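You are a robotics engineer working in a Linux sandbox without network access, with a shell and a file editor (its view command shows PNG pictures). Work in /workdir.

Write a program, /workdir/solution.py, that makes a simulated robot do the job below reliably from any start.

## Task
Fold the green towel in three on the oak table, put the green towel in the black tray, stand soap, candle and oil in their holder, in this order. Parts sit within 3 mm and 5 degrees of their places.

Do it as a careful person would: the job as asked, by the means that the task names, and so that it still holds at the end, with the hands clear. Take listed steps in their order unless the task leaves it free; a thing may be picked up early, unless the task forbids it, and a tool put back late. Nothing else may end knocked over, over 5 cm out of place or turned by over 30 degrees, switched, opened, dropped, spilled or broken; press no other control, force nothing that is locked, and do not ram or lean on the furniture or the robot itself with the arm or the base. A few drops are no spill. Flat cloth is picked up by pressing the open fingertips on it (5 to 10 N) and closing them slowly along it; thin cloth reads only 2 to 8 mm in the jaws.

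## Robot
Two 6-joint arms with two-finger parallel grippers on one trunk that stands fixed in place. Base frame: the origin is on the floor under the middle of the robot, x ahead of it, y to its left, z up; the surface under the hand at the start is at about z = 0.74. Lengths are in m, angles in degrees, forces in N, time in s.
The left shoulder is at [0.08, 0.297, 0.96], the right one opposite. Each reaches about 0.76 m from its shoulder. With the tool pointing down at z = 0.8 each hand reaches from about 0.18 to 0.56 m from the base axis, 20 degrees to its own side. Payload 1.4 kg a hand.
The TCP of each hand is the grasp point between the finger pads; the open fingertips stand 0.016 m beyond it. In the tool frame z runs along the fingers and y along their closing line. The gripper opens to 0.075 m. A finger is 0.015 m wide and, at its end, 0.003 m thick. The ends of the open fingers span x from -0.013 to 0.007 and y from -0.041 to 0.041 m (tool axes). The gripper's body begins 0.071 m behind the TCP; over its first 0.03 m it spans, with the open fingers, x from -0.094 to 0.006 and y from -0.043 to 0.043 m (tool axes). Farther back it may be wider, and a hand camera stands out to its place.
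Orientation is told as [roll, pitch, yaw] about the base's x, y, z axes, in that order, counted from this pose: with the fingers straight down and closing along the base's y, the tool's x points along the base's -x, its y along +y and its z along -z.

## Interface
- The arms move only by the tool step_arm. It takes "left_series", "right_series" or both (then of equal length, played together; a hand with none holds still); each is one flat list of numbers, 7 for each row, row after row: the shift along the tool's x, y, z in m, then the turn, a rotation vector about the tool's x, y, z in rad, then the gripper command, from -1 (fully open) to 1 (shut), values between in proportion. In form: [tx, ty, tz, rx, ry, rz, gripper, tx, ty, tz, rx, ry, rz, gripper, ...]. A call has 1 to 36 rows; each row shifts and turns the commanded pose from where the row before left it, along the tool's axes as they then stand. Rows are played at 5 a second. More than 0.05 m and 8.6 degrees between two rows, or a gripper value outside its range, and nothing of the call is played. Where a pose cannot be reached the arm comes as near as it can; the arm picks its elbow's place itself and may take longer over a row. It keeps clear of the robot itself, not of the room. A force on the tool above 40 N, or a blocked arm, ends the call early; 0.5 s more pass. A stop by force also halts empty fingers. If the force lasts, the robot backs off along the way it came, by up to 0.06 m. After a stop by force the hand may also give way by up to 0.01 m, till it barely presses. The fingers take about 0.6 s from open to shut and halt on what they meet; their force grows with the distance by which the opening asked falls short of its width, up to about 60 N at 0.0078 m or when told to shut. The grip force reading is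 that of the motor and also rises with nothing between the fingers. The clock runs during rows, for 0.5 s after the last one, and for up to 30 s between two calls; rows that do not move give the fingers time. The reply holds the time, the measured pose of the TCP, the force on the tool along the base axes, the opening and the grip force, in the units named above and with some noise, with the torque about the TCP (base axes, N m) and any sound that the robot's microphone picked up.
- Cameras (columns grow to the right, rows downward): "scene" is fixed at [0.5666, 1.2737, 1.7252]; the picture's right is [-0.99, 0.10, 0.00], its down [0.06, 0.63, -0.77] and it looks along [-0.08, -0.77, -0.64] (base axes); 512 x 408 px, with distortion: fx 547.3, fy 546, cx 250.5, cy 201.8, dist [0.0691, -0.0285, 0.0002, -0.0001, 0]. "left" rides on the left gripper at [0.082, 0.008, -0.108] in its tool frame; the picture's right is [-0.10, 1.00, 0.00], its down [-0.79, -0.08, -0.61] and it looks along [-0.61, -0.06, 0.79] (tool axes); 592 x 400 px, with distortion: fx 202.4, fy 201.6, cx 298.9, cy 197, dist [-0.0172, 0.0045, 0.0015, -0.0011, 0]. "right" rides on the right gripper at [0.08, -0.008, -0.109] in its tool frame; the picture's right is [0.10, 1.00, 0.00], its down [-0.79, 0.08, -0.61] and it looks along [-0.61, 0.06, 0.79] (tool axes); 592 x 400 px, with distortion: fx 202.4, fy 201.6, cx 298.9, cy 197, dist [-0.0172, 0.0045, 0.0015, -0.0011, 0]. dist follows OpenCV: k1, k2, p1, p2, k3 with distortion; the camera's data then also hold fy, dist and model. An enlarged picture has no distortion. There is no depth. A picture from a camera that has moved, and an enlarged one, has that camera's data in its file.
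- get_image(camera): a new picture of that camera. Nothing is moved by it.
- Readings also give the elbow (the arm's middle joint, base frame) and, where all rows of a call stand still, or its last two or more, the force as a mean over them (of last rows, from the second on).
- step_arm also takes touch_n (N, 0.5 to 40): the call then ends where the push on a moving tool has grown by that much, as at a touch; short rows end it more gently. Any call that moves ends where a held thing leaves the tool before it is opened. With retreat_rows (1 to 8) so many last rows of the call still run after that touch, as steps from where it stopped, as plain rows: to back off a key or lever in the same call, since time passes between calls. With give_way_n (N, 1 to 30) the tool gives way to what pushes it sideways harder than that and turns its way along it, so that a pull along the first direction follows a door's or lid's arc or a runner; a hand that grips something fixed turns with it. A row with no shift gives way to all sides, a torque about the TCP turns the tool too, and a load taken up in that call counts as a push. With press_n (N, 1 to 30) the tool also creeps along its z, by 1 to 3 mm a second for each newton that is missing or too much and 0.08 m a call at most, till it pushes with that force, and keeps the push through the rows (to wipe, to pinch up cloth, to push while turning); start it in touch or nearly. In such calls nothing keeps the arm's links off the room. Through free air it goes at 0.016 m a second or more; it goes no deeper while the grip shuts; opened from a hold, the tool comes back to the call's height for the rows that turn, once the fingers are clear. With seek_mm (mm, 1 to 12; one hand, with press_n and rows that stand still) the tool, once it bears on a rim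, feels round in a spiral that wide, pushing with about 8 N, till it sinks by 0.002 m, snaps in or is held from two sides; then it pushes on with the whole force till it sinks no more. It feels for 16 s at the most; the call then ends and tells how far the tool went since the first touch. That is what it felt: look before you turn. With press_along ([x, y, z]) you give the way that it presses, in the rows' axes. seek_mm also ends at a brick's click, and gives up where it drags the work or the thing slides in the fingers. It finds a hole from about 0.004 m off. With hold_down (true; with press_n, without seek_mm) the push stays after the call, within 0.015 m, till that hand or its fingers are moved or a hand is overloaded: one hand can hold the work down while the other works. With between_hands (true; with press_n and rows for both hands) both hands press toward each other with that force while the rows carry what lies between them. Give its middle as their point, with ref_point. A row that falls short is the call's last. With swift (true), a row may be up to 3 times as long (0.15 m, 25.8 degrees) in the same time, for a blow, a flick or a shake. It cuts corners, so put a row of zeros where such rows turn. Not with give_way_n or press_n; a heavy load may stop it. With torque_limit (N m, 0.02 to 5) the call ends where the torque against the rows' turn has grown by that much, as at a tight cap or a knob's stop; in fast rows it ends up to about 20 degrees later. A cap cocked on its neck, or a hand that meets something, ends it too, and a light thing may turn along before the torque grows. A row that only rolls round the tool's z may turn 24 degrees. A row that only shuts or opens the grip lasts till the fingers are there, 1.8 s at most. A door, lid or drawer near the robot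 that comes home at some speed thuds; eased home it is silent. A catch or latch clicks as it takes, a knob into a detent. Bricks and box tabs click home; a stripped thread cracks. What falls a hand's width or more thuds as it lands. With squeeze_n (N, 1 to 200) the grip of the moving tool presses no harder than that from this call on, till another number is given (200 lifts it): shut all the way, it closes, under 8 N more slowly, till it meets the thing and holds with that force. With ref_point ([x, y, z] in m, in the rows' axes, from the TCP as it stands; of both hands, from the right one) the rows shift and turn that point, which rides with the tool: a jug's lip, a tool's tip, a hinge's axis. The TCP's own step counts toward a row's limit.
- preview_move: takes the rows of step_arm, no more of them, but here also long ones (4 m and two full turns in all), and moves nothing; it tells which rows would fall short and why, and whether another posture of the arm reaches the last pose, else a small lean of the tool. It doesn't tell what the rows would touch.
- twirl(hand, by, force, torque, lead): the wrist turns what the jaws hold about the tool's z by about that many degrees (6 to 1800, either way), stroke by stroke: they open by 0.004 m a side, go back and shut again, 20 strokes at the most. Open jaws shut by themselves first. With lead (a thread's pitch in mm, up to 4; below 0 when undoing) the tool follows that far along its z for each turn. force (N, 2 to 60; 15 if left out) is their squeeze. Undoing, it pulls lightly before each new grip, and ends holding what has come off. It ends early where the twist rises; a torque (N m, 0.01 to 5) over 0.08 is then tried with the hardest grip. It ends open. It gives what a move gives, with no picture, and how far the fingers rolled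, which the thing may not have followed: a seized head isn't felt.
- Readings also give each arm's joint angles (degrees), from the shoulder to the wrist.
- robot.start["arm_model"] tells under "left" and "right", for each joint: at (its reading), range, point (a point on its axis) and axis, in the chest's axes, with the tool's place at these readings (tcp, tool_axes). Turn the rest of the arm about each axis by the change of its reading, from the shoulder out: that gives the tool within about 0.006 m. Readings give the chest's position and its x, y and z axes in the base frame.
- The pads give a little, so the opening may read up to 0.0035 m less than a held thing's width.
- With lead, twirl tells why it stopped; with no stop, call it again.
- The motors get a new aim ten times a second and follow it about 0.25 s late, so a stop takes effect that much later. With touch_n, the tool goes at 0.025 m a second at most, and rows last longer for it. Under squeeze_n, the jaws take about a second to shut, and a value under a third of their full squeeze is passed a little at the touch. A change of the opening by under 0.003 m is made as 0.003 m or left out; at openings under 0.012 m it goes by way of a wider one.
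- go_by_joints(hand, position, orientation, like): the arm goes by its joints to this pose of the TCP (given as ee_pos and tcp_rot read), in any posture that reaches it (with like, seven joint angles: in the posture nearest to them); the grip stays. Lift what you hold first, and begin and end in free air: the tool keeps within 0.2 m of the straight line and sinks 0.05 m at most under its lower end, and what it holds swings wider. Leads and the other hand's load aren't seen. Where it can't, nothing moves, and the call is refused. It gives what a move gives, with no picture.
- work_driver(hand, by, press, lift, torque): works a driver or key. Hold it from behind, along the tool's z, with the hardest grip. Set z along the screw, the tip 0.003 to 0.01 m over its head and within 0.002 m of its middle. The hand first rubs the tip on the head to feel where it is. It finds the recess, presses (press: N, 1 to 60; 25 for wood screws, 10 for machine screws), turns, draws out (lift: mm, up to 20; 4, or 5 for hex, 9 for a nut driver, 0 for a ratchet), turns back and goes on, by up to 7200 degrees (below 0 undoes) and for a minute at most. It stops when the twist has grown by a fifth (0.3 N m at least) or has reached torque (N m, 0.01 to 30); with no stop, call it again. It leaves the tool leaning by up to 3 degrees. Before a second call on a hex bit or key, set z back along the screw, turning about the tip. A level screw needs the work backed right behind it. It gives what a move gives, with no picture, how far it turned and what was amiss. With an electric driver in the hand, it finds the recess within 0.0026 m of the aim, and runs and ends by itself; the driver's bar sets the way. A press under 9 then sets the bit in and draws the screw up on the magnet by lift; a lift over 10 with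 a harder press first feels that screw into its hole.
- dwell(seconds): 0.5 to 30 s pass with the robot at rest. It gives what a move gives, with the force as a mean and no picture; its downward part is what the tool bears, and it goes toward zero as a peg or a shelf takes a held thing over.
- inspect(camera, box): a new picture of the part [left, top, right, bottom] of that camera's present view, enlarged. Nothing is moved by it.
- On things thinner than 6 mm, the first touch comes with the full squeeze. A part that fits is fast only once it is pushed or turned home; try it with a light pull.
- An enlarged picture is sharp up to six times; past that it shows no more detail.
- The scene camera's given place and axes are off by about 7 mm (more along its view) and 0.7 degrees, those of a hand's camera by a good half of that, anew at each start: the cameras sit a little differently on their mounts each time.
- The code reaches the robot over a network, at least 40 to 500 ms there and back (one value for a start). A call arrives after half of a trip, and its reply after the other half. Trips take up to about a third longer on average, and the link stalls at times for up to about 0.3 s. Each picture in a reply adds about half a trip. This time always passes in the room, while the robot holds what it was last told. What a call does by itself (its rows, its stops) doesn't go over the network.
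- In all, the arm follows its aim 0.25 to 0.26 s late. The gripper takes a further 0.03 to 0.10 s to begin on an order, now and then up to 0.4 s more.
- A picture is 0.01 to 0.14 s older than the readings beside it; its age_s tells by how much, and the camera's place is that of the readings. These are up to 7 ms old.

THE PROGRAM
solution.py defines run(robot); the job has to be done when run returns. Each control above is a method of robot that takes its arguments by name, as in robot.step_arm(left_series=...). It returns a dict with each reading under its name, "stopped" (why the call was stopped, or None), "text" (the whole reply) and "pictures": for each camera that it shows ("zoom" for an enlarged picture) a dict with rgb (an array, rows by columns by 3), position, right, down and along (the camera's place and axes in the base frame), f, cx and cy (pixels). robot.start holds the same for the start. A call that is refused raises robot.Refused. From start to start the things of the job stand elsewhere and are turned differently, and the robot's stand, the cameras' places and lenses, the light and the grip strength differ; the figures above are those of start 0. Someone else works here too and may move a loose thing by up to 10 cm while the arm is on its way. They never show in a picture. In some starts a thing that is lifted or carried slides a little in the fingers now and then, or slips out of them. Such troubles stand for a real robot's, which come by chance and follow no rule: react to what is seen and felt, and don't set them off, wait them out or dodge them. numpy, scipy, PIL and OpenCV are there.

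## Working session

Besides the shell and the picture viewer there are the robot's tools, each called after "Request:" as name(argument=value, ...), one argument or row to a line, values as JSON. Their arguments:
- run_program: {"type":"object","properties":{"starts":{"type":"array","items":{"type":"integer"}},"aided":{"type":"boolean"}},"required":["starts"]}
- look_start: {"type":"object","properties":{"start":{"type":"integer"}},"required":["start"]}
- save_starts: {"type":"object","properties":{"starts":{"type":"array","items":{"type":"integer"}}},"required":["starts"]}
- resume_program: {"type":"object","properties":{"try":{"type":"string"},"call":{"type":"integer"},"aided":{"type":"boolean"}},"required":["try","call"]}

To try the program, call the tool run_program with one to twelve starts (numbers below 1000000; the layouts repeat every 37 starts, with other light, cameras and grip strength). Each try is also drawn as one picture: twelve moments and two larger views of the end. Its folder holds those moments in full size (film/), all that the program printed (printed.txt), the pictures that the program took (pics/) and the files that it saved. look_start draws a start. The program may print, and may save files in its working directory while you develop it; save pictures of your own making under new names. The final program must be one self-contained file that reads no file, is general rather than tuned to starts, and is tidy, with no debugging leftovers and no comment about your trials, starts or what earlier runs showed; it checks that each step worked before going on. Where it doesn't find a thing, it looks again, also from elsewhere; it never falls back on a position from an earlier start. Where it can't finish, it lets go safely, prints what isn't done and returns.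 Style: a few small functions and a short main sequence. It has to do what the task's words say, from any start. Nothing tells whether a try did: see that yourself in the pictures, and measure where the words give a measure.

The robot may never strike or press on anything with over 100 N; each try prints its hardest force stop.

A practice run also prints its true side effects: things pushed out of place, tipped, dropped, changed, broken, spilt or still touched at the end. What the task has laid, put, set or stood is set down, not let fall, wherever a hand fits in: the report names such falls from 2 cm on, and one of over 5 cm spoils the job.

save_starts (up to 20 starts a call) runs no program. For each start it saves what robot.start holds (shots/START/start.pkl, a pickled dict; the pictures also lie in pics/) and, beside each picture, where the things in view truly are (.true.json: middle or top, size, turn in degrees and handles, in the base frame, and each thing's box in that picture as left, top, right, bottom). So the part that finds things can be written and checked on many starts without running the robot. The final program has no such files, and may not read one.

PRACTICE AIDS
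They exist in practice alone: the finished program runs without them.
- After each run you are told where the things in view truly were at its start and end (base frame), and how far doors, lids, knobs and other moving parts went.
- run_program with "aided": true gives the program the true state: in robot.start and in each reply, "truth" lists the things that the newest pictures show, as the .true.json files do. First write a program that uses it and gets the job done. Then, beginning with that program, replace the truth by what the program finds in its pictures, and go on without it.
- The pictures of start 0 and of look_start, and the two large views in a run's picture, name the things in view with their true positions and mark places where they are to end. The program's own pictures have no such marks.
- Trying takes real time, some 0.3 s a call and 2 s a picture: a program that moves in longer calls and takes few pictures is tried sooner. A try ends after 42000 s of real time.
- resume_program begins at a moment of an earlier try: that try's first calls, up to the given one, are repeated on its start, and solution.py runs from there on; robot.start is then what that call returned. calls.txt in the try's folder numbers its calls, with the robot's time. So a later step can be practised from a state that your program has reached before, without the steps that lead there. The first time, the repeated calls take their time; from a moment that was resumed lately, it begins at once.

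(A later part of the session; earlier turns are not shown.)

```bash
cd /workdir; cat dev/p1_arm.py
```

```text
# ---------------------------------------------------------------- cameras and arms

TIP, WIDEST = 0.016, 0.075
CAMERA_PLACE = np.array([0.081, 0.0, -0.109])
DECK, POSTS = np.array([0.17, 0.44, 0.872]), np.array([[0.06, 0.3], [0.0, 0.0], [0.06, -0.3]])
ELBOW_ROOM = 0.012
USUAL_SAG = rad([0.3, 0.25, 0.6, 0.3])


class Camera:
    """Takes pictures and gives them their calibrated pose."""

    def __init__(self, robot, name, leeway):
        self.robot, self.name = robot, name
        self.leeway, self.errors = leeway, np.zeros(len(leeway))
        self.first = pose_of_picture(robot.start["pictures"][name])
        self.gains = white_balance(robot.start["pictures"][name])

    def look(self):
        return self.view_of(self.robot.get_image(camera=self.name)["pictures"][self.name])

    def zoom(self, view, points):
        """An enlarged picture of the part of the present view that holds some points."""
        pixels = np.clip(view.pixels(points), 0, view.size - 1)
        half = (view.size - 1) / 2 * np.clip((np.ptp(pixels, axis=0) / view.size).max(), 1 / 6, 1)
        middle = np.clip((pixels.min(0) + pixels.max(0)) / 2, half, view.size - 1 - half)
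        reply = self.robot.inspect(camera=self.name, box=[int(v) for v in np.r_[middle - half, middle + half]])
        return self.view_of(reply["pictures"]["zoom"], view)

    def view_of(self, picture, whole=None):
        view = View(picture, self.gains)
        view.source, view.lens = self, (whole or view).stated
        view.T = self.camera_pose(view)
        return view


class SceneCamera(Camera):
    def __init__(self, robot):
        super().__init__(robot, "scene", np.r_[0.007, 0.007, 0.012, rad([0.7, 0.7, 0.7, 1.5])])

    def camera_pose(self, view):
        return upright(0, self.errors[6]) @ self.first @ motion(self.errors) @ inverse(self.first) @ view.stated


def gravity_loads(q):
    """How hard gravity turns the four joints that carry the hand, each on a scale of about one."""
    pitch = q[1] + q[2] + q[3] + FOREARM_KINK - np.pi
    hand = -0.8 * np.sin(pitch) - 0.1 * np.cos(pitch)
    fore = np.sin(q[1] + q[2]) + 0.35 * hand
    return np.array([np.sin(q[1]) + 0.6 * fore, fore, hand, -np.sin(q[4]) * np.cos(pitch)])


def hand_parts(width):
    """The two fingers and the body of the gripper, as corners of convex shapes in the tool frame."""
    finger = np.array([[x, width / 2 + y, z] for z, xs, thick in (
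        (TIP, (-0.011, 0.005), 0.003), (-0.04, (-0.025, 0.011), 0.017), (-0.064, (-0.03, 0.011), 0.021))
        for x in xs for y in (0, thick)])
    return finger, finger * [1, -1, 1], np.array(list(product((-0.094, 0.01), (-0.043, 0.043), (-0.067, -0.1))))


CAMERA_BODY = np.array(list(product((0.064, 0.1), (-0.024, 0.024), (-0.095, -0.13))))
ENVELOPE = np.vstack([list(product(np.linspace(*xs, 4), np.linspace(-half, half, 5), zs)) for xs, half, zs in (
    ((-0.011, 0.005), 0.039, [TIP]), ((-0.018, 0.008), 0.046, [-0.012]), ((-0.088, 0.01), 0.062, [-0.047, -0.079]),
    ((0.065, 0.096), 0.008, [-0.112, -0.135]), ((-0.061, -0.027), 0.017, [-0.13, -0.16, -0.19]))])


@lru_cache(None)
def hand_faces(width):
    return [ConvexHull(part).equations for part in hand_parts(width) + (CAMERA_BODY,)]


def clearance(T, width, points):
    """How far a hand with this opening keeps from some points."""
    local = apply(inverse(T), points)
    return min((local @ faces[:, :3].T + faces[:, 3]).max(1).min(initial=1.0) for faces in hand_faces(round(width, 3)))


def lowest_point(T):
    return apply(T, np.vstack(hand_parts(WIDEST) + (CAMERA_BODY,)))[:, 2].min()


class Arm(Camera):
    """An arm with its hand camera. Its errors are those of the joints, their sag, the camera and the shoulder."""

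    def __init__(self, robot, name):
        super().__init__(robot, name, np.r_[rad([1.0] * 3 + [2.0] * 3), rad([0.3] * 4), [0.005] * 3, rad([0.4] * 3),
                                            [0.002] * 3, rad([0.4, 0.9, 0.3])])
        self.side = 1 if name == "left" else -1
        self.shoulder = np.array([0.06, 0.3 * self.side, 0.96])
        self.opening, self.other = WIDEST, None
        self.take(robot.start)
        self.mount = inverse(self.read) @ self.first

    def take(self, reply):
        axes = Rotation.from_euler("xyz", reply[self.name + "_tcp_rot"], degrees=True).as_matrix() @ DOWN
        self.read = pose(reply[self.name + "_ee_pos"], axes)
        self.width = reply[self.name + "_grip_width"]

    def slip(self, q):
        return self.errors[:6] + np.r_[0, (USUAL_SAG + self.errors[6:10]) * gravity_loads(q), 0]

    def stand(self):
        return pose(self.shoulder) @ motion(self.errors[16:]) @ pose(-self.shoulder)

    def to_true(self, read):
        q = joints_for(self.shoulder, read)[0]
        return self.stand() @ pose_for(self.shoulder, q + self.slip(q))

    def to_read(self, T):
        q = joints_for(self.shoulder, inverse(self.stand()) @ T)[0]
        return pose_for(self.shoulder, q - self.slip(q))

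    @property
    def T(self):
        return self.to_true(self.read)

    @property
    def tip(self):
        return apply(self.T, TIP * UP)

    def hand_pose(self, view):
        return self.to_true(view.lens @ inverse(self.mount))

    def camera_pose(self, view):
        on_mount = pose(CAMERA_PLACE) @ motion(self.errors[10:16]) @ pose(-CAMERA_PLACE) @ self.mount
        return self.hand_pose(view) @ on_mount @ inverse(view.lens) @ view.stated

    def view_of(self, picture, whole=None):
        view = super().view_of(picture, whole)
        view.hand = self.hand_pose(view)
        view.hidden = np.any([view.cover(apply(view.hand, part), view.f[0] / 60) for part in hand_parts(self.width)], 0)
        return view

    def slack(self, T):
        return joints_for(self.shoulder, T, self.errors[:6])[1]

    def within_range(self, read):
        """A pose as read, leant outward about the fingertips or else bent, as far as the joints' ranges ask."""
        tip, axis = pose(apply(read, TIP * UP)), heading(self.bearing(read[:3, 3]) - np.pi / 2)
        leant = (tip @ pose(0, turn(lean * axis)) @ inverse(tip) @ read for lean in rad(np.arange(0, 15, 0.5)))
        bent = pose_for(self.shoulder, np.clip(joints_for(self.shoulder, read)[0], *JOINT_RANGE))
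        return next((T for T in leant if joints_for(self.shoulder, T)[1] >= 0), bent)

    def bearing(self, point):
        return azimuth(point - self.shoulder)

    def balls(self, T):
        """Balls (x, y, z, radius) that enclose the arm in a pose."""
        q = joints_for(self.shoulder, T)[0]
        out = heading(q[0])
        elbow = self.shoulder + (0.02 + UPPER_ARM * np.sin(q[1])) * out + UPPER_ARM * np.cos(q[1]) * UP
        wrist = elbow + FOREARM * (np.sin(q[1] + q[2]) * out + np.cos(q[1] + q[2]) * UP)
        links = np.vstack([np.linspace(self.shoulder, elbow, 5), np.linspace(elbow, wrist, 6)[1:]])
        hand = apply(T, [WRIST, [-0.044, 0, -0.1], [-0.005, 0, -0.045], [0, 0, 0], [0.03, 0, -0.12], CAMERA_PLACE])
        motor = hand[0] + 0.06 * np.cross(unit(hand[0] - wrist), heading(q[0] + np.pi / 2))
        return np.column_stack([np.vstack([links, motor, hand]), [0.045] * 8 + [0.052, 0.055, 0.045, 0.045, 0.062, 0.042, 0.025, 0.025, 0.034]])

    def reaches(self, T, slack=8):
        """Whether a pose lies well within the joints' ranges and keeps the hand off the robot's body."""
        if self.slack(T) < slack:
            return False
        hand = apply(self.to_read(T), ENVELOPE)
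        return (np.abs(hand) > DECK).any(1).all() and distance.cdist(hand[:, :2], POSTS).min() > 0.07

    def allows(self, T, slack=8, room=ELBOW_ROOM):
        """Whether it reaches a pose clear of the other arm, as that stands now."""
        return self.reaches(T, slack) and gap_between({self: T, self.other: self.other.T}) > room

    def eased(self, T):
        """A pose, or else the nearest one farther out or farther to the arm's own side that it allows."""
        out, aside = heading(self.bearing(T[:3, 3])), np.array([0.0, self.side, 0.0])
        steps = sorted(product(np.arange(0, 0.11, 0.02), repeat=2), key=sum)
        return next((U for U in (shifted(T, a * out + b * aside) for a, b in steps) if self.allows(U, 2)), T)

    def leaning(self, point, yaw=None, least=0, slack=8):
        """The pose with the fingertips at a point, leaning out or in no more than it must; None out of reach."""
        toward = self.bearing(point)
        for tilt in rad(np.r_[least:125:2, -2:-40:-2]):
            T = pose(point, tool(toward if yaw is None else yaw, tilt, toward)) @ pose(-TIP * UP)
            if self.slack(T) >= slack:
                return T
        return None

    def raised(self, T, height):
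        """A pose lifted till the whole hand is above a height, leaning outward where the reach asks for it."""
        axis, least = heading(self.bearing(T[:3, 3]) - np.pi / 2), min(self.slack(T), 6)
        leant = [pose(T[:3, 3], turn(lean * axis) @ T[:3, :3]) for lean in rad(range(0, 60, 3))]
        lifted = (shifted(U, max(height - lowest_point(U), 0) * UP) for U in leant)
        return next((U for U in lifted if self.slack(U) >= least - 0.01), shifted(T, max(height - lowest_point(T), 0) * UP))

    def parked(self):
        return self.leaning(self.shoulder + 0.25 * heading(self.side * rad(100)) + 0.05 * UP, least=16)

    def arc(self, T, start=None, count=12):
        """Poses on the way to a pose on which all joints turn evenly."""
        a, b = (joints_for(self.shoulder, end)[0] for end in (self.T if start is None else start, T))
        return [pose_for(self.shoulder, q) for q in np.linspace(a, b, count + 1)[1:]]


def gap_between(poses):
    """How far the two arms keep from each other in the given poses."""
    a, b = (arm.balls(arm.to_read(T)) for arm, T in poses.items())
    return float((np.linalg.norm(a[:, None, :3] - b[:, :3], axis=-1) - a[:, None, 3] - b[:, 3]).min())


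# ---------------------------------------------------------------- motion

def play(rows, **options):
    """Play rows of (pose as read, opening) for one arm or both; returns why it stopped early, or None."""
    last = {arm: arm.read for arm in rows}
    for first in range(0, len(next(iter(rows.values()))), 36):
        series = {arm: [] for arm in rows}
        for arm in rows:
            for T, arm.opening in rows[arm][first:first + 36]:
                series[arm] += [*apply(inverse(last[arm]), T[:3, 3]), *turn_between(last[arm], T),
                                np.clip(1 - 2 * arm.opening / WIDEST, -1, 1)]
                last[arm] = T
        try:
            reply = arm.robot.step_arm(**{a.name + "_series": [float(v) for v in series[a]] for a in rows}, **options)
        except arm.robot.Refused as refusal:
            raise Failed(f"a move was refused: {refusal}")
        for arm in rows:
            arm.take(reply)
        if reply["stopped"]:
            return reply["stopped"]
    return None


def rows_along(paths, step, rest):
    """Rows that take arms in step through lists of true poses, and then let them rest."""
    stations = {arm: [arm.read] + [arm.to_read(T) for T in path] for arm, path in paths.items()}
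    lengths = np.max([[max(norm(b[:3, 3] - a[:3, 3]) / step, norm(turn_between(a, b)) / min(0.13, 5 * step), 1e-6)
                       for a, b in zip(poses, poses[1:])] for poses in stations.values()], axis=0)
    marks = np.r_[0, np.cumsum(lengths)]
    places = np.interp(np.linspace(0, marks[-1], int(marks[-1]) + 2)[1:], marks, np.arange(len(marks)))
    rows, last = {arm: [] for arm in paths}, {arm: arm.read for arm in paths}
    for place in np.r_[places, [places[-1]] * rest]:
        i = min(int(place), len(lengths) - 1)
        now = {arm: arm.within_range(blend(poses[i], poses[i + 1], place - i)) for arm, poses in stations.items()}
        parts = 1 + int(max(max(norm((T - last[arm])[:3, 3]) / 0.049, norm(turn_between(T, last[arm])) / 0.148) for arm, T in now.items()))
        for arm, T in now.items():
            rows[arm] += [(blend(last[arm], T, (part + 1) / parts), arm.opening) for part in range(parts)]
        last = now
    return rows


def move(paths, step=0.04, rest=0):
    """Take one arm, or both in step, through lists of true poses, by rows no longer than step."""
    for _ in range(2):
        stopped = play(rows_along(paths, step, rest))
        if stopped:
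            raise Failed("a move was stopped: " + stopped)
        paths = {arm: path[-1:] for arm, path in paths.items()}
        short = max(norm((arm.T - path[0])[:3, 3]) for arm, path in paths.items())
        if not 0.03 < short < 0.09:
            break
        log('OFF', round(short, 3)) #D
    if short > 0.03:
        raise Failed("a hand did not get where it was sent")


def settle(arm, T, within=0.001):
    """Go straight to a nearby pose, and make up for what the soft joints fall short by."""
    for _ in range(4):
        move({arm: [T]}, step=0.02, rest=1)
        if norm(arm.T[:3, 3] - T[:3, 3]) < within:
            return


def set_jaws(arms, opening, rows=4, **options):
    return play({arm: [(arm.read, value) for value in np.linspace(min(arm.width, WIDEST), opening, rows + 1)[1:]]
                 for arm in arms}, **options)


def press(arms, force, openings, wiggle=0.0):
    """Let hands sink straight down till they bear on something with a force, while the jaws take some openings."""
    rows = {arm: [(shifted(arm.read, wiggle * (i < 9) * heading(1.4 * i)) @ pose([0.0006 * (i % 2 == 0), 0, 0]), value)
                  for i, value in enumerate(openings)] for arm in arms}
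    return play(rows, press_n=force, press_along=[float(v) for v in -unit(sum(arm.T[2, :3] for arm in arms))])
```

```bash
cd /workdir; for d in runs/040*; do echo $d $(grep '^  #' $d/log.txt | tail -1 | cut -c1-30); done; cat dev/ed.py; cat dev/p5_towel.py
```

```text
runs/040_start17 #488 t=998/2313 L25 [0.013 0
runs/040_start18 #374 t=604/1767 L25 [0.018 0
runs/040_start2 #313 t=591/1600 L15 [0.024 0
runs/040_start22 #209 t=376/956 L20 [0.019 0.
runs/040_start25 #456 t=713/1681 L22 [0.018 0
runs/040_start27 #503 t=814/1776 L22 [0.019 0
runs/040_start31 #490 t=802/2008 L25 [0.019 0
runs/040_start32 #1013 t=1649/3618 L19 [0.019
runs/040_start33 #288 t=513/1459 L22 [0.018 0
runs/040_start34 #454 t=751/1934 L20 [0.014 0
runs/040_start35 #425 t=856/2379 L19 [0.015 0
runs/040_start7 #292 t=560/1543 L13 [0.025 0
import re
def sub(path, old, new, count=1):
    path='/workdir/dev/'+path+'.py'
    s=open(path).read(); assert old in s, (path, old[:60]); open(path,'w').write(s.replace(old,new,count))
def redef(path, name, new):
    path='/workdir/dev/'+path+'.py'
    s=open(path).read(); m=re.search(r'^def %s\(.*?\n(?=\n\n|\Z)'%name, s, re.S|re.M); assert m,name
    open(path,'w').write(s[:m.start()]+new.strip('\n')+'\n'+s[m.end():] if new else s[:m.start()]+s[m.end()+2:])


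# ---------------------------------------------------------------- seeing cloth

WIDTH, PANEL = 0.296, 0.165
GRAIN = 0.002
Tip = namedtuple("Tip", "point inward bluntness bulk")


def disc(radius):
    line = np.arange(-int(radius), int(radius) + 1)
    return (np.hypot(*np.meshgrid(line, line)) <= radius).astype(np.uint8)


def edge_frame(left, right):
    """The upright pose midway between two points whose y points to the left one."""
    return upright((left + right) / 2, azimuth(left - right) - np.pi / 2)


class Plan:
    """The towel seen from above: the part of the table that some view shows covered by it, and none shows bare."""

    def __init__(self, cell, views, middle, half, height=0.004):
        self.views = views #D
        self.grid = plan_grid(pose(at(middle, TABLE + height)), half, GRAIN)
        green, cream, self.wood, black = np.zeros((4, *self.grid.shape[:2]), bool)
        for view in views:
            pixels = view.pixels(self.grid)
            shown = view.shows(pixels, 1)
            items = [view.cover(cell.things[name].points, 0.004 * view.scale(cell.things[name].middle)) for name in ITEMS]
            clear = shown & (sample(hidden_by_arms(cell, view) | np.any(items, 0), pixels) < 0.5)
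            for seen, colour, where in ((green, "towel", shown), (cream, "hem", clear), (self.wood, "bare", clear), (black, "black", clear)):
                seen |= where & (sample(view.mask(colour) & ((colour == "towel") | ~view.mask("towel")), pixels) > 0.5)
        bare = self.wood | black & (outside(cell.tray.T, TRAY_SIZE, self.grid) < 0.01)
        self.unseen = ~(green | cream | bare)
        green &= outside(cell.table.T, TABLE_SIZE, self.grid) < 0.005
        cream &= (outside(cell.holder.T, HOLDER_SIZE, self.grid) > 0.005) & (cv2.dilate(green.astype(np.uint8), disc(11)) > 0)
        cloth = cv2.morphologyEx(((green | cream) & ~bare).astype(np.uint8), cv2.MORPH_CLOSE, disc(2))
        loops = cv2.findContours(cv2.morphologyEx(cloth, cv2.MORPH_OPEN, disc(1)), cv2.RETR_EXTERNAL, cv2.CHAIN_APPROX_NONE)[0]
        self.loop = max(loops, key=cv2.contourArea)[:, 0] if loops else np.zeros((1, 2), np.int32)
        self.mask = cv2.fillPoly(0 * cloth, [self.loop], 1) > 0
        self.cream = cream & self.mask
        self.area = self.mask.sum() * GRAIN ** 2
        self.outline = self.grid[tuple(self.loop.T[::-1])]

    def cell_of(self, point):
        return (np.asarray(point) - self.grid[0, 0])[..., :2] / GRAIN

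    def along_outline(self, image, kernel):
        return cv2.filter2D(image.astype(np.float32), -1, kernel)[tuple(self.loop.T[::-1])]

    @cached_property
    def tips(self):
        """The points of the outline that stick out, the sharpest first."""
        small, large = (disc(radius / GRAIN) / disc(radius / GRAIN).sum() for radius in (0.03, 0.08))
        offsets = np.meshgrid(*[np.arange(len(small)) - len(small) // 2] * 2)
        share, dx, dy = (self.along_outline(self.mask | self.unseen, small * weight) for weight in (1, *offsets))
        bulk, tips = self.along_outline(self.mask, large), []
        for i in np.argsort(share):
            if share[i] < 0.42 and all(norm(self.outline[i] - tip.point) > 0.04 for tip in tips):
                tips.append(Tip(self.outline[i], unit([dx[i], dy[i], 0]), float(share[i]), float(bulk[i])))
        return tips

    def corner_near(self, point, inward, within):
        """The tip that best fits a place and a direction into the cloth; None if there is none."""
        tips = [tip for tip in self.tips if norm((tip.point - point)[:2]) < within and tip.inward @ unit(inward) > 0.4]
        return min(tips, key=lambda tip: norm((tip.point - point)[:2]) / within + 4 * tip.bluntness, default=None)

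    def edge_near(self, place):
        """The pose (x into the cloth) and length of the longest straight piece of outline about where a pose is."""
        knots = cv2.approxPolyDP(self.loop, 1.5, True)[:, 0]
        knots = [int(np.argmin(np.abs(self.loop - knot).sum(1))) for knot in knots]
        choices = [(0.0, place, 0.0)]
        for i, j in permutations(knots, 2):
            piece = np.roll(self.outline, -i, 0)[:(j - i) % len(self.outline) + 1][::-1]
            length, half = norm(piece[0] - piece[-1]), len(piece) // 2
            if 0.05 < length < WIDTH + 0.03:
                frame = edge_frame(piece[:half].mean(0), piece[half:].mean(0))
                bend = np.ptp(piece @ frame[:3, 0])
                if frame[:3, 0] @ place[:3, 0] > 0.85 and bend < 0.025:
                    choices.append((length - 2 * bend - max(norm((frame - place)[:2, 3]) - 0.06, 0), frame, length))
        return max(choices, key=lambda entry: entry[0])[1:]

    def stripe_near(self, place):
        """The pose of the towel's middle stripe, if it lies straight along the y of a pose and near it; else None."""
        points = apply(inverse(place), self.grid[self.cream])
        points = points[(np.abs(points[:, :2]) < [0.09, 0.12]).all(1)]
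        line = [0, np.median(points[:, 0]) if len(points) else 0]
        for within in (0.035, 0.02, 0.012):
            u, v = points[np.abs(points[:, 0] - np.polyval(line, points[:, 1])) < within, :2].T
            if len(u) < 100 or np.ptp(v) < 0.16:
                return None
            line = np.polyfit(v, u, 1)
        return place @ upright([line[1], 0, 0.004], -np.arctan(line[0]))

    def chord(self, point, way):
        """The ends of the stretch of cloth along a line through a point, first the one that lies along way."""
        line = point + np.outer(np.arange(0.25, -0.25, -GRAIN), way)
        labels = ndimage.label(sample(self.mask, self.cell_of(line)) > 0.5)[0]
        own = labels[len(line) // 2]
        return line[labels == own][[0, -1]] if own else np.array([point, point])

    @cached_property
    def box(self):
        """Pose and size of the smallest rectangle round the towel, its long side along x."""
        middle, size, angle = cv2.minAreaRect(self.outline[:, :2].astype(np.float32))
        return upright(at(middle, TABLE), rad(angle + 90 * (size[0] < size[1]))), np.array([max(size), min(size)])


def plan_round(cell, middle, hand_views, height=0.004):
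    overview = cell.scene.zoom(cell.scene.look(), at(middle, TABLE) + ring(0.3, 0))
    return Plan(cell, [overview] + hand_views, middle, 0.3, height)


def find_towel(cell):
    """Search the table for the towel, and look at it from two sides."""
    park(*cell.arms)
    for view, _ in chain([(cell.scene.look(),) * 2], hand_views(cell)):
        plan = Plan(cell, [view], cell.table.T[:3, 3], 0.7)
        if plan.area > 0.005:
            middle = plan.box[0][:3, 3]
            park(*cell.arms)
            return plan_round(cell, middle, [look_down(cell.right if middle[1] < 0.2 else cell.left, middle)])
    raise Failed("the towel is not to be seen")


def stand_by(cell, arms, distance=0.06):
    """Take hands to their sides of the lane, from where they look down on it."""
    yaw, goals = azimuth(cell.lane[:3, 0]), {}
    for arm in arms:
        point = apply(cell.lane, [distance, 0.17 * arm.side, 0.16])
        twist = np.clip(yaw - arm.side * np.pi / 2 - arm.bearing(point), -1.8, 1.8)
        goals[arm] = arm.leaning(point, arm.bearing(point) + twist)
    travel(goals, rest=1)


def look_over(cell, distance):
    """Look at the lane from both sides, so far along it."""
    stand_by(cell, cell.arms, min(max(distance, 0.02), 0.16))
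    return plan_round(cell, apply(cell.lane, [distance, 0, 0]), [arm.look() for arm in cell.arms])


# ---------------------------------------------------------------- handling cloth

def yaw_of(T):
    """How far a tool is turned about its own axis, counted as if it pointed straight down."""
    axis = np.cross(T[:3, 2], -UP)
    return azimuth(-turn(unit(axis) * np.arccos(np.clip(-T[2, 2], -1, 1))) @ T[:3, 0])


def tipped_apart(poses):
    """The poses of both hands, tipped away from each other about their fingertips till the arms are clear."""
    def tipped(arm, T, rotation):
        U = pose(apply(T, TIP * UP), turn(arm.side * rotation) @ T[:3, :3]) @ pose(-TIP * UP)
        return U if arm.reaches(U, 3) else T

    best = poses
    for angle, axis in product(rad(range(0, 45, 3)), rad((180, 135, 90))):
        best = max(best, {arm: tipped(arm, T, angle * heading(axis)) for arm, T in poses.items()}, key=gap_between)
        if gap_between(best) > 2 * ELBOW_ROOM:
            break
    return best


def stations_along(arm, route, yaw):
    """Poses that lead the fingertips through some points while the hand turns to a yaw and leans as it must."""
    route = [arm.tip] + list(route)
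    points = np.vstack([np.linspace(a, b, 7)[1:] for a, b in zip(route, route[1:])])
    start = wrap(yaw_of(arm.T) - arm.bearing(arm.tip))
    end = start if yaw is None else wrap(yaw - arm.bearing(points[-1]))
    twists = np.clip(np.interp(np.arange(len(points)), [-1, min(11, len(points) - 1)], [start, end]), -1.85, 1.85)
    poses = [arm.leaning(point, arm.bearing(point) + twist) for point, twist in zip(points, twists)]
    if any(T is None for T in poses):
        raise Failed(f"the {arm.name} hand cannot reach along its way")
    return poses


def carry(routes, yaws=None, step=0.035, rest=0):
    """Lead the fingertips of one hand, or of both in step, through lists of points."""
    paths = {arm: stations_along(arm, route, (yaws or {}).get(arm)) for arm, route in routes.items()}
    if len(paths) == 2:
        pairs = [tipped_apart(dict(zip(paths, poses))) for poses in zip(*paths.values())]
        paths = {arm: [pair[arm] for pair in pairs] for arm in paths}
    move(paths, step=step, rest=rest)


def pinch_pose(cell, arm, point, yaw, leeway, like=None):
    """A pose with both fingertips level on a point, turned about as asked or like another pose; None if there is none."""
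    obstacles, choices = cell.obstacles(), []
    for twist, flip, tilt in product(range(-leeway, leeway + 1, 15), (0, np.pi), range(-32, 41, 4)):
        T = pose(point, tool(yaw + flip + rad(twist), rad(tilt))) @ pose([0.003 - np.clip(tilt, -8, 8) / 1200, 0, -TIP])
        effort = 2 * abs(joints_for(arm.shoulder, T)[0][5]) if like is None else 40 * norm(turn_between(T, like))
        choices.append((abs(tilt) + abs(twist) / 2 + effort, T))
    return next((T for _, T in sorted(choices, key=lambda entry: entry[0]) if arm.allows(T, 6)
                 and arm.allows(shifted(T, 0.04 * UP), 3) and clearance(T, 0.056, obstacles) > 0.008), None)


def holds_cloth(arm):
    return arm.opening == 0 and arm.width > 0.0006


def pinch(poses, opening, force=7):
    """Press the open fingertips on the cloth and close them slowly along it; returns whether cloth comes up."""
    for arm in poses:
        arm.opening = opening
    move({arm: [shifted(T, 0.025 * UP), shifted(T, 0.007 * UP)] for arm, T in poses.items()}, step=0.015, rest=1)
    press(poses, force, [opening] * 5 + list(np.linspace(opening, 0, 10)[1:]) + [0, 0])
    play({arm: [(shifted(arm.read, rise * UP), 0) for rise in (0, 0.008, 0.016, 0.02, 0.02)] for arm in poses})
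    return all(arm.width > 0.0017 for arm in poses)


def let_go(*arms, opening=0.055):
    set_jaws(arms, opening, 7)
    move({arm: [T, arm.eased(arm.raised(T, CLEAR))] for arm in arms for T in [shifted(arm.T, 0.02 * UP)]})


def tip_pose(cell, arm, tip, twist, leeway, inset=0.036, like=None):
    point = tip.point + inset * (1 + 0.27 * abs(twist)) * heading(azimuth(tip.inward) - twist / 5)
    return pinch_pose(cell, arm, point, azimuth(tip.inward) + twist, leeway, like)


def pinch_tip(cell, arm, tip, twist, leeway):
    """Look closely at a tip of the towel, and pinch up a ridge turned by about twist from its middle line; returns by how much."""
    def aim(inset, like):
        for more in (0, 15, 30, 45):
            T = tip_pose(cell, arm, tip, twist, leeway + more, inset, like)
            if T is not None:
                return T
        raise Failed("a corner of the towel is out of reach")

    T = aim(0.036, None)
    for attempt, (inset, opening) in enumerate(((0.034, 0.046), (0.039, 0.051), (0.045, 0.056))):
        arm.opening, above = opening, arm.raised(T, TABLE + 0.095)
        move({arm: [above] if attempt else way_to(arm, above)}, rest=1)
        plan = Plan(cell, [arm.look()], tip.point, 0.1)
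        show_plan(cell, plan, 'close', [tip.point]) #D
        tip = plan.corner_near(tip.point, tip.inward, 0.04) or tip
        T = aim(inset, T)
        caught = pinch({arm: T}, opening)
        log('P', arm.name[0], attempt, round(1000 * arm.width, 1), 't', round(np.degrees(np.arccos(-T[2, 2]))), 'w', round(np.degrees(wrap(yaw_of(T) - azimuth(tip.inward), np.pi))), grips(cell)) #D
        if caught:
            return yaw_of(T) - azimuth(tip.inward)
        set_jaws([arm], opening)
    raise Failed("the towel cannot be pinched")


def stretch(cell, most):
    """Draw the hands apart till the cloth holds them back, then ease the pull; returns the span between them."""
    def part(by):
        move({arm: [shifted(arm.T, arm.side * by / 2 * way)] for arm in cell.arms}, rest=1)
        return norm(cell.left.tip - cell.right.tip)

    way, span, lag = unit(cell.left.tip - cell.right.tip), norm(cell.left.tip - cell.right.tip), 0
    while lag < 0.028 and span < most:
        before, span = span, part(0.02)
        lag += before + 0.02 - span
    part(-max(lag, 0.001))
    log('S', round(1000 * span), grips(cell)) #D
    if not all(holds_cloth(arm) for arm in cell.arms):
        raise Failed("the towel slipped out of the fingers")
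    return span


# ---------------------------------------------------------------- opening the towel

DRAW_OUT = [[0.3, 0, 0.2], [0.43, 0, 0.22]]
FLAPS = [[-0.21, 0, 0.34], [-0.26, 0, 0.27], [-0.16, 0, 0.19], [-0.06, 0, 0.09], [0, 0, 0.035]]


def best_tip(cell, arm, tips, flaw, leeway):
    """The tip with the least flaw among those that a hand can pinch."""
    for tip in sorted(tips, key=flaw):
        if tip_pose(cell, arm, tip, 0, leeway) is not None:
            return tip
    raise Failed("no corner of the towel is within reach")


def slide(cell, start, goal):
    """Press two fingertips on the towel and push it across the table."""
    arm = min(cell.arms, key=lambda arm: norm(start - arm.shoulder))
    near = min(0.64 - norm((start - arm.shoulder)[:2]), 0) * heading(arm.bearing(start))
    path = [arm.leaning(at(point + near, TABLE + 0.04), arm.bearing(start)) for point in np.linspace(start, goal, 6)]
    if any(T is None for T in path):
        raise Failed("the towel is out of reach")
    park(arm.other)
    arm.opening = 0.05
    travel({arm: path[0]}, rest=1)
    press([arm], 5, [0.05] * 8)
    sunk = (arm.tip[2] - TABLE - 0.04) * UP
    log('SLIDE', arm.name, start[:2], goal[:2], round(arm.tip[2] - TABLE, 3)) #D
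    play(rows_along({arm: [shifted(T, sunk) for T in path]}, 0.012, 1), press_n=5)
    move({arm: [arm.raised(arm.T, CLEAR)]})


def heap_place(cell):
    place = apply(cell.lane, [0.06, np.clip(0.06 - cell.lane[1, 3], -0.04, 0.09), 0])
    return place - np.clip(norm((place - cell.left.shoulder)[:2]) - 0.46, 0, 0.09) * heading(cell.left.bearing(place))


def put_down(cell):
    """Lay what still hangs from the hands down in the lane, and open both."""
    holders = [arm for arm in cell.arms if holds_cloth(arm)]
    try:
        if len(holders) == 2:
            let_go(cell.left)
        if holders and holders[-1].tip[2] > TABLE + 0.07:
            arm, place = holders[-1], heap_place(cell)
            set_jaws([arm.other], WIDEST)
            park(arm.other)
            carry({arm: [at(arm.tip, TABLE + 0.35), *(place + [[0, 0, 0.45], [0, 0, 0.2], [0.05, 0.12 * arm.side, 0.04]])]})
    finally:
        set_jaws(cell.arms, WIDEST)


def take_from_tray(cell, point):
    arm = cell.right
    T = pinch_pose(cell, arm, point + 0.02 * UP, arm.bearing(point), 90)
    if T is None:
        raise Failed("the towel is out of reach")
    travel({arm: arm.raised(T, CLEAR)})
    pinch({arm: T}, 0.055)
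    move({arm: [arm.raised(arm.T, CLEAR)]})
    put_down(cell)


def fetch_heap(cell):
    """Bring the towel to where both hands reach it well; returns its plan."""
    goal, plan = heap_place(cell), find_towel(cell)
    for _ in range(3):
        points = plan.grid[plan.mask]
        middle = at(points[np.argmin(np.linalg.norm(points - points.mean(0), axis=1))], TABLE)
        if outside(cell.tray.T, TRAY_SIZE, middle) < 0.03:
            take_from_tray(cell, middle)
        elif norm(middle - goal) > max(0.045, 1.3 * plan.area):
            slide(cell, middle, goal)
        else:
            break
        plan = find_towel(cell)
    return plan


def draw_out(cell):
    """Draw the heap out by a tip at its far right; returns the far corner that trails behind, and the hand's twist to the cloth."""
    arm, plan = cell.right, fetch_heap(cell)
    tip = best_tip(cell, arm, plan.tips, lambda tip: tip.bulk + 0.2 * tip.bluntness + tip.point @ [-1.2, 1.2, 0], 90)
    end = at(plan.outline[np.argmax(np.linalg.norm(plan.outline - tip.point, axis=1))], TABLE)
    show_plan(cell, plan, 'heap', [tip.point]) #D
    twist = pinch_tip(cell, arm, tip, 0, 90)
    away = upright(end, np.clip(azimuth(tip.point - end), -rad(100), -rad(65)))
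    carry({arm: [arm.tip + 0.06 * UP, *apply(away, DRAW_OUT)]}, {arm: azimuth(-away[:3, 0]) + twist}, step=0.025)
    plan = plan_round(cell, apply(away, [0.12, 0, 0]), [look_down(cell.left, apply(away, [0.1, 0.04, 0]), 0.25)])
    tip = min(plan.tips, key=lambda tip: tip.point @ away[:3, :2] @ [1, -0.8])
    show_plan(cell, plan, 'trail', [tip.point]); log('END', tip.point[:2].round(2), round(np.degrees(azimuth(tip.inward))), round(tip.bluntness, 2), corner_error(cell, tip.point)) #D
    return tip, twist


def lay_flap(cell, twists):
    """Stretch the towel between the hands and lay it down trailing toward the robot; returns where its left corner is due."""
    def both(points):
        return {cell.left: points, cell.right: points - span * end[:3, 1] + 0.03 * UP}

    end = upright(apply(cell.lane, [0.25, np.clip(0.07 - cell.lane[1, 3], -0.07, 0.05), 0]), azimuth(cell.lane[:3, 0]) / 2 + rad(14))
    end = shifted(end, min(0.64 - norm((end[:3, 3] - cell.left.shoulder)[:2]), 0) * heading(cell.left.bearing(end[:3, 3])))
    way, span = apply(end, FLAPS), norm(cell.left.tip - cell.right.tip) - 0.01
    yaws = {arm: azimuth(-arm.side * end[:3, 1]) + twist for arm, twist in zip(cell.arms, twists)}
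    carry({arm: [arm.tip + 0.1 * UP, *route] for arm, route in both(way[:1]).items()}, yaws, rest=2)
    span = stretch(cell, 0.52) - 0.02
    corners(cell, 'diag', way[0] + [0.05, -0.2, -0.1], 0.36) #D
    carry(both(way), yaws, step=0.025)
    return end @ pose([-0.24, -0.03, 0])


def flap_tip(cell, arm, place):
    """The corner that lies about where it is due, as a free hand sees it."""
    plan = plan_round(cell, apply(place, [0.1, -0.1, 0]), [look_down(arm, place[:3, 3], 0.22)])
    tip = plan.corner_near(place[:3, 3], place[:3, 0] - 0.6 * place[:3, 1], 0.14)
    show_plan(cell, plan, 'flaps', [tip.point] if tip else []) #D
    if tip is None:
        raise Failed("no second corner of the towel lies open")
    return tip


def take_short_edge(cell):
    """Open the crumpled towel till the hands hold both ends of a short edge, pinched from the same face."""
    left, right = cell.arms
    tip, twist = draw_out(cell)
    place = lay_flap(cell, (pinch_tip(cell, left, tip, -rad(45), 15) - rad(45), twist))
    d = np.sort(np.linalg.norm(corners(cell) - left.tip, axis=1)); log('FLAP', d[1].round(3)) #D
    let_go(right)
    pinch_tip(cell, right, flap_tip(cell, right, place), rad(45), 30)
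```

```bash
cd /workdir; cat dev/p6_lane.py dev/p7_fold.py
```

```text
# ---------------------------------------------------------------- where to fold

def patch(lane, near, far, right=-WIDTH / 2, left=WIDTH / 2):
    """Pose and size of a rectangle in a lane."""
    return lane @ pose([(near + far) / 2, (left + right) / 2, 0]), (far - near, left - right)


def side_lean(arm, frame):
    """How far a hand leans to its own side when both hold an edge: the more, the farther it has to reach across."""
    return rad(np.interp(arm.side * apply(inverse(frame), arm.shoulder)[1], (0.34, 0.54), (8, 32)))


def in_the_way(cell, lane, points):
    return outside(*patch(lane, -0.15, 0.34, -0.5, WIDTH / 2 + 0.09 + 0.15 * side_lean(cell.left, lane)), points) < 0


def lane_cost(cell, lane):
    """How poorly a lane suits: for want of room or reach, or for the items that stand in it."""
    place, size = patch(lane, -0.04, 0.28)
    corners = apply(place, rectangle(size))
    rim = -outside(cell.table.T, TABLE_SIZE, corners).max()
    if rim < 0.02 or corners[:, 0].min() < 0.255:
        return np.inf
    room = [outside(place, size, thing.skin).min() for thing in (cell.tray, cell.holder)]
    reach = max(norm((apply(lane, [0.15, arm.side * 0.125, 0]) - arm.shoulder)[:2]) for arm in cell.arms)
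    items, yaw = in_the_way(cell, lane, [cell.things[name].middle for name in ITEMS]).sum(), azimuth(lane[:3, 0])
    wants = [0.06 - rim, 0.29 - corners[:, 0].min(), 0.04 - room[0], 0.06 - room[1], reach - 0.48, reach - 0.57]
    return (np.maximum(wants, 0) / 0.02) ** 2 @ [1.5, 0.7, 2, 1.5, 0.2, 3] + 0.5 * items + 4 * abs(yaw) + 12 * yaw ** 2


def choose_lane(cell):
    """Where to fold: the middle of the near side of the folded towel, with x pointing away from the robot."""
    lanes = [upright([x, y, TABLE], rad(yaw)) for x, y, yaw in product(
        np.arange(0.28, 0.46, 0.01), np.arange(-0.33, 0.25, 0.01), range(-25, 26, 5))]
    return min(lanes, key=lambda lane: lane_cost(cell, lane))


# ---------------------------------------------------------------- folding

PEG_OPENING, PEG_INSET = 0.046, 0.025

# Ways of the fingertips, as pairs of distance along the lane or the tray, and height.
UP_OPEN = [(0.1, 0.32), (0.16, 0.5)]
HELD_END_OPEN = [(0.21, 0.465), (0.25, 0.41), (0.32, 0.33), (0.24, 0.22), (0.07, 0.06), (0.025, 0.03), (0.005, 0.018)]
UP_DOUBLED = [(0.11, 0.12), (0.05, 0.25), (0.01, 0.36)]
FIRST_LAYER = [(0.01, 0.335), (0.09, 0.297), (0.14, 0.26), (0.23, 0.19)]
UPPER_LAYERS = [(0.2, 0.155), (0.15, 0.145), (0.095, 0.125), (0.05, 0.083), (0.027, 0.045), (0.022, 0.024)]
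UP_FOLDED = [(0.03, 0.12), (0.1, 0.23), (0.13, 0.31)]
INTO_TRAY = [(0.18, 0.3), (0.18, 0.255), (0.11, 0.225), (0.02, 0.155), (-0.072, 0.075), (-0.107, 0.03)]


def lead(holds, base, way, step=0.025, rest=0, lean=0):
    """Carry what the hands hold along the x axis of a pose; they pitch about the held edge, to lean or as the reach asks."""
    def pitched(frame, pitch):
        return {arm: frame @ pose(0, turn([0, -rad(pitch), 0])) @ hold for arm, hold in holds.items()}

    def station(frame, wanted):
        choices = (pitched(frame, pitch) for pitch in sorted(range(0, 100, 3), key=lambda pitch: abs(pitch - wanted)))
        return max(choices, key=lambda poses: min(8 if arm.reaches(T) else min(arm.slack(T), 7) for arm, T in poses.items()))

    now = np.mean([arm.T @ inverse(hold) for arm, hold in holds.items()], axis=0)
    frames = [upright(now[:3, 3], azimuth(now[:3, 1]) - np.pi / 2)] + [base @ pose([u, 0, h]) for u, h in way]
    frames = [blend(a, b, share) for a, b in zip(frames, frames[1:])
              for share in np.linspace(0, 1, 2 + int(norm((a - b)[:3, 3]) / 0.02))[1:]]
    stations = [station(frame, wanted) for frame, wanted in zip(frames, np.linspace(0, lean, len(frames)))]
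    move({arm: [poses[arm] for poses in stations] for arm in holds}, step=step, rest=rest)
    if not all(holds_cloth(arm) for arm in holds):
        raise Failed("the towel slipped out of the fingers")


def peg_poses(cell, points, turned=()):
    """Poses that close both hands across the line between two points, leaning apart till the arms are clear."""
    frame, obstacles = edge_frame(*points), cell.obstacles()
    for more in rad(range(0, 33, 4)):
        poses = {}
        for twist, (arm, point) in product((0, 10, -10, 20, -20, 30, -30, -40), zip(cell.arms, points)):
            inward = azimuth(frame[:3, 0]) - arm.side * rad(90 - twist)
            axes = tool(inward + np.pi * (arm in turned), min(side_lean(arm, frame) + more, rad(36)), inward)
            T = pose(point, axes) @ pose([-0.004, 0, -TIP])
            if arm not in poses and arm.reaches(T, 4 + 4 * (arm in turned)) and clearance(T, 0.056, obstacles) > 0.005:
                poses[arm] = T
        if len(poses) == 2 and gap_between(poses) > ELBOW_ROOM + 0.005:
            return poses
    raise Failed("the towel's edge is out of reach")


def holds_of(poses):
    """The poses of both hands in the frame of the line between their fingertips."""
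    bar = edge_frame(*(apply(poses[arm], TIP * UP) for arm in sorted(poses, key=lambda arm: -arm.side)))
    return {arm: inverse(bar) @ T for arm, T in poses.items()}


def widened(holds, by):
    return {arm: shifted(hold, [0, arm.side * by / 2, 0]) for arm, hold in holds.items()}


def peg(cell, points):
    """Pinch up a ridge between two points with both hands; returns their holds, or None if one comes up empty."""
    poses = peg_poses(cell, points)
    for arm in cell.arms:
        arm.opening = PEG_OPENING
    move({arm: [arm.raised(poses[arm], CLEAR), shifted(poses[arm], 0.04 * UP)] for arm in cell.arms})
    caught = pinch(poses, PEG_OPENING)
    log('PEG', [round(1000 * a.width, 1) for a in cell.arms], round(norm(points[0] - points[1]), 3), 'tilt', [round(np.degrees(np.arccos(-T[2, 2]))) for T in poses.values()], grips(cell)) #D
    if caught:
        return widened(holds_of(poses), 0.006)
    let_go(*cell.arms)
    return None


def line_up(cell):
    """Bring two held corners side by side over the lane, drawn apart; returns the hands' holds."""
    def ends(distance, height):
        return apply(cell.lane, [[distance, span / 2, height], [distance, -span / 2, height]])

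    turned = [arm for arm in cell.arms if heading(yaw_of(arm.T)) @ (arm.other.tip - arm.tip) < 0]
    span = max(stretch(cell, 0.2), 0.16)
    carry({arm: [arm.tip + 0.07 * UP, end] for arm, end in zip(cell.arms, ends(0.1, 0.16))},
          {arm: azimuth(cell.lane[:3, 0]) + arm.side * rad(90 if arm in turned else -90) for arm in cell.arms}, step=0.03)
    span = stretch(cell, WIDTH - 0.03) - 0.008
    return holds_of(peg_poses(cell, ends(*HELD_END_OPEN[-1]), turned))


def spread_out(cell):
    """Hang the towel from a short edge, and lay it along the lane so that its near half lies flat."""
    take_short_edge(cell)
    holds = line_up(cell)
    lead(holds, cell.lane, UP_OPEN, 0.035, rest=4)
    corners(cell, 'hang', apply(cell.lane, [0.16, 0, 0.24]), 0.4); log('HANG', in_lane(cell)) #D
    lead(holds, cell.lane, HELD_END_OPEN)
    let_go(*cell.arms)


def peg_third(cell):
    """Pinch the towel at both sides, a third of its length from the near end; returns the hands' holds."""
    for _ in range(3):
        plan = look_over(cell, 0.12)
        stripe = plan.stripe_near(cell.lane @ pose([0.22, 0, 0]))
        show_plan(cell, plan, 'open') #D
        if stripe is None:
            raise Failed("the towel does not lie open")
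        outer, inner = (plan.chord(apply(stripe, [-back, 0, 0]), stripe[:3, 1]) for back in (0.17, 0.099))
        log('STRIPE', (inverse(cell.lane) @ stripe)[:2, 3], round(np.degrees(azimuth(stripe[:3, 0]))), apply(inverse(stripe), np.r_[outer, inner])[:, 1], in_lane(cell)) #D
        if abs(norm(inner[0] - inner[1]) - WIDTH) > 0.02 or np.abs((outer - inner) @ stripe[:3, 1]).max() > 0.025:
            raise Failed("the towel does not lie flat")
        holds = peg(cell, inner - np.outer([1, -1], stripe[:3, 1]) * PEG_INSET)
        if holds:
            return holds
    raise Failed("the towel cannot be pinched")


def lay_first_layer(cell, holds):
    """Hang the towel up doubled, and lay the lower half of its long part down; returns the pose of its end."""
    place = cell.lane @ pose([0.045, 0, 0])
    for skew in (0.1, 0.15, 0.2):
        lead(holds, cell.lane, UP_DOUBLED, 0.035, rest=5)
        corners(cell, 'hang2', apply(cell.lane, [0.05, 0, 0.2]), 0.3); log('HANG', in_lane(cell)) #D
        lead(holds, cell.lane, FIRST_LAYER, rest=1)
        plan = plan_round(cell, place[:3, 3], [arm.look() for arm in cell.arms])
        edge, length = plan.edge_near(place)
        show_plan(cell, plan, 'first', [edge[:3, 3]]); log('FIRST', round(length, 3), (inverse(cell.lane) @ edge)[:2, 3], in_lane(cell)) #D
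        if abs(length - WIDTH) < 0.03 and norm(turn_between(edge, place)) < skew and norm((edge - place)[:3, 3]) < 0.06:
            return upright(at(edge[:3, 3], TABLE), azimuth(edge[:3, 0]))
    raise Failed("the towel's end does not lie down flat")


def is_folded(plan, leeway=0.03):
    size = plan.box[1]
    return np.abs(size - [WIDTH + 0.005, PANEL + 0.003]).max() < leeway and plan.area > (1 - 5 * leeway) * size.prod()


def fold_towel(cell):
    """Fold the towel in three, with one end inside and the other below; returns its pose."""
    spread_out(cell)
    save_state(cell, 'open') #D
    holds = peg_third(cell)
    lead(holds, lay_first_layer(cell, holds), UPPER_LAYERS, 0.02, lean=30)
    let_go(*cell.arms, opening=0.04)
    plan = look_over(cell, 0.11)
    show_plan(cell, plan, 'pack'); corners(cell, 'packside', plan.box[0][:3, 3], 0.25); log('PACK', plan.box[1], round(plan.area / plan.box[1].prod(), 2), pack_truth(cell)) #D
    if not is_folded(plan):
        raise Failed("the towel does not lie folded in three")
    return plan.box[0]


def tray_frame(cell):
    """The tray's pose with x along it, away from the robot."""
    return cell.tray.T @ upright(0, np.pi * (cell.tray.T[0, 0] < 0))


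def scoop_pose(cell, end):
    """The pose that gathers all layers at an end of the folded towel, with one finger on the table beside it."""
    spot = end @ pose([0.022, 0, 0.01])
    T = pinch_pose(cell, cell.right, spot[:3, 3], azimuth(spot[:3, 1]), 0)
    return None if T is None else spot @ pose(0, turn([0, -rad(7), 0])) @ inverse(spot) @ T


def lift_folded(cell, T):
    """Lift the folded towel by the end that suits the wrist; returns the hand's twist to the towel."""
    def effort(end):
        grip = scoop_pose(cell, end)
        return np.inf if grip is None else abs(wrap(yaw_of(grip) - azimuth(-end[:3, 0])) + ahead) + np.arccos(-grip[2, 2])

    arm = cell.right
    survey(cell, ["tray"])
    ahead = azimuth(tray_frame(cell)[:3, 0]) - arm.bearing(cell.tray.middle)
    end = min((T @ upright(0, half) @ pose([-WIDTH / 2, 0, 0]) for half in (0, np.pi)), key=effort)
    grip = scoop_pose(cell, end)
    if grip is None:
        raise Failed("the folded towel is out of reach")
    arm.opening = 0.07
    travel({arm: arm.raised(grip, TABLE + 0.095)}, rest=1)
    plan = Plan(cell, [arm.look()], end[:3, 3], 0.15)
    gap = (plan.chord(apply(end, [0.04, 0, 0]), end[:3, 0])[1] - end[:3, 3]) @ end[:3, 0]
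    show_plan(cell, plan, 'scoop', [end[:3, 3]]); log('GAP', round(gap, 3)) #D
    if abs(gap) > 0.02 or outside(T, (WIDTH, PANEL), plan.outline).max() > 0.045:
        raise Failed("the folded towel is not where it was")
    if not pinch({arm: shifted(grip, gap * end[:3, 0])}, 0.07, 9):
        raise Failed("the folded towel cannot be pinched")
    log('END', round(1000 * arm.width, 1), 'left' if end[1, 0] < 0 else 'right'); handshot(arm, 'end') #D
    carry({arm: [apply(end, [u, 0, h]) for u, h in UP_FOLDED]}, {arm: yaw_of(grip)}, step=0.02)
    return wrap(yaw_of(grip) - azimuth(-end[:3, 0]))


def over_tray(cell, u, h, lean, twist):
    """A pose over the tray's middle line that leans along it with the held edge level, or the most like that within reach."""
    arm, tray = cell.right, tray_frame(cell)
    changes = sorted(product(range(-50, 51, 5), range(-50, 51, 5), range(0, 11)), key=lambda change: norm(np.multiply(change, [1, 2.5, 15])))
    for tilt, swing, short in changes:
        toward = azimuth(tray[:3, 0]) + rad(swing)
        T = pose(apply(tray, [u - short / 100, 0, h]), tool(toward + twist, rad(lean + tilt), toward)) @ pose(-TIP * UP)
        if arm.reaches(T, 5) and clearance(T, 0.04, cell.tray.skin) > 0.008 and lowest_point(T) > TABLE - 0.005:
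            log('OVER', u, h, lean + tilt, swing, short) #D
            return T
    raise Failed("the tray is out of reach")


def tray_has_moved(cell):
    """Look whether the tray still stands where it stood; if not, find it anew."""
    before, view = cell.tray.T, cell.scene.look()
    close = cell.scene.zoom(view, surroundings(cell.tray, 0.12))
    close.hidden = (hidden_by_arms(cell, close) > 0) | close.mask("towel")
    share = sharpen(cell.tray, close)
    log('TRAYFIT', round(share, 2), (cell.tray.T - before)[:2, 3]) #D
    if share < 0.5 and spot(cell, cell.tray, close):
        share = sharpen(cell.tray, close)
    if share < 0.5 or norm((cell.tray.T - before)[:3, 3]) < 0.012:
        cell.tray.T = before
    return cell.tray.T is not before


def lay_in_tray(cell, twist):
    """Let the hanging towel trail in over the tray's far rim, and set it down along the tray with its open side up."""
    arm = cell.right
    for _ in range(3):
        path = [over_tray(cell, u, h, 45, twist) for u, h in INTO_TRAY]
        move({arm: [arm.raised(T, TABLE + 0.27) for T in arm.arc(path[0])[:-1]] + path[:1]}, step=0.025, rest=2)
        if not tray_has_moved(cell):
            break
    corners(cell, 'over', arm.tip - 0.13 * UP, 0.3) #D
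    move({arm: path[1:]}, step=0.02)
    let_go(arm, opening=0.045)


def lies_in_tray(cell):
    """Whether the towel is seen folded, with the tray all round it."""
    middle = cell.tray.middle
    plan = plan_round(cell, middle, [look_down(cell.right, middle - 0.06 * heading(cell.right.bearing(middle)))], 0.02)
    overhang = np.mean(outside(cell.tray.T, TRAY_SIZE, plan.grid[plan.mask]) > 0.005)
    show_plan(cell, plan, 'tray'); corners(cell, 'side', cell.tray.middle, 0.25); log('TRAY', plan.box[1], round(plan.area / plan.box[1].prod(), 2), round(overhang, 3), pack_truth(cell), in_tray(cell)) #D
    return is_folded(plan, 0.055) and overhang < 0.04
```

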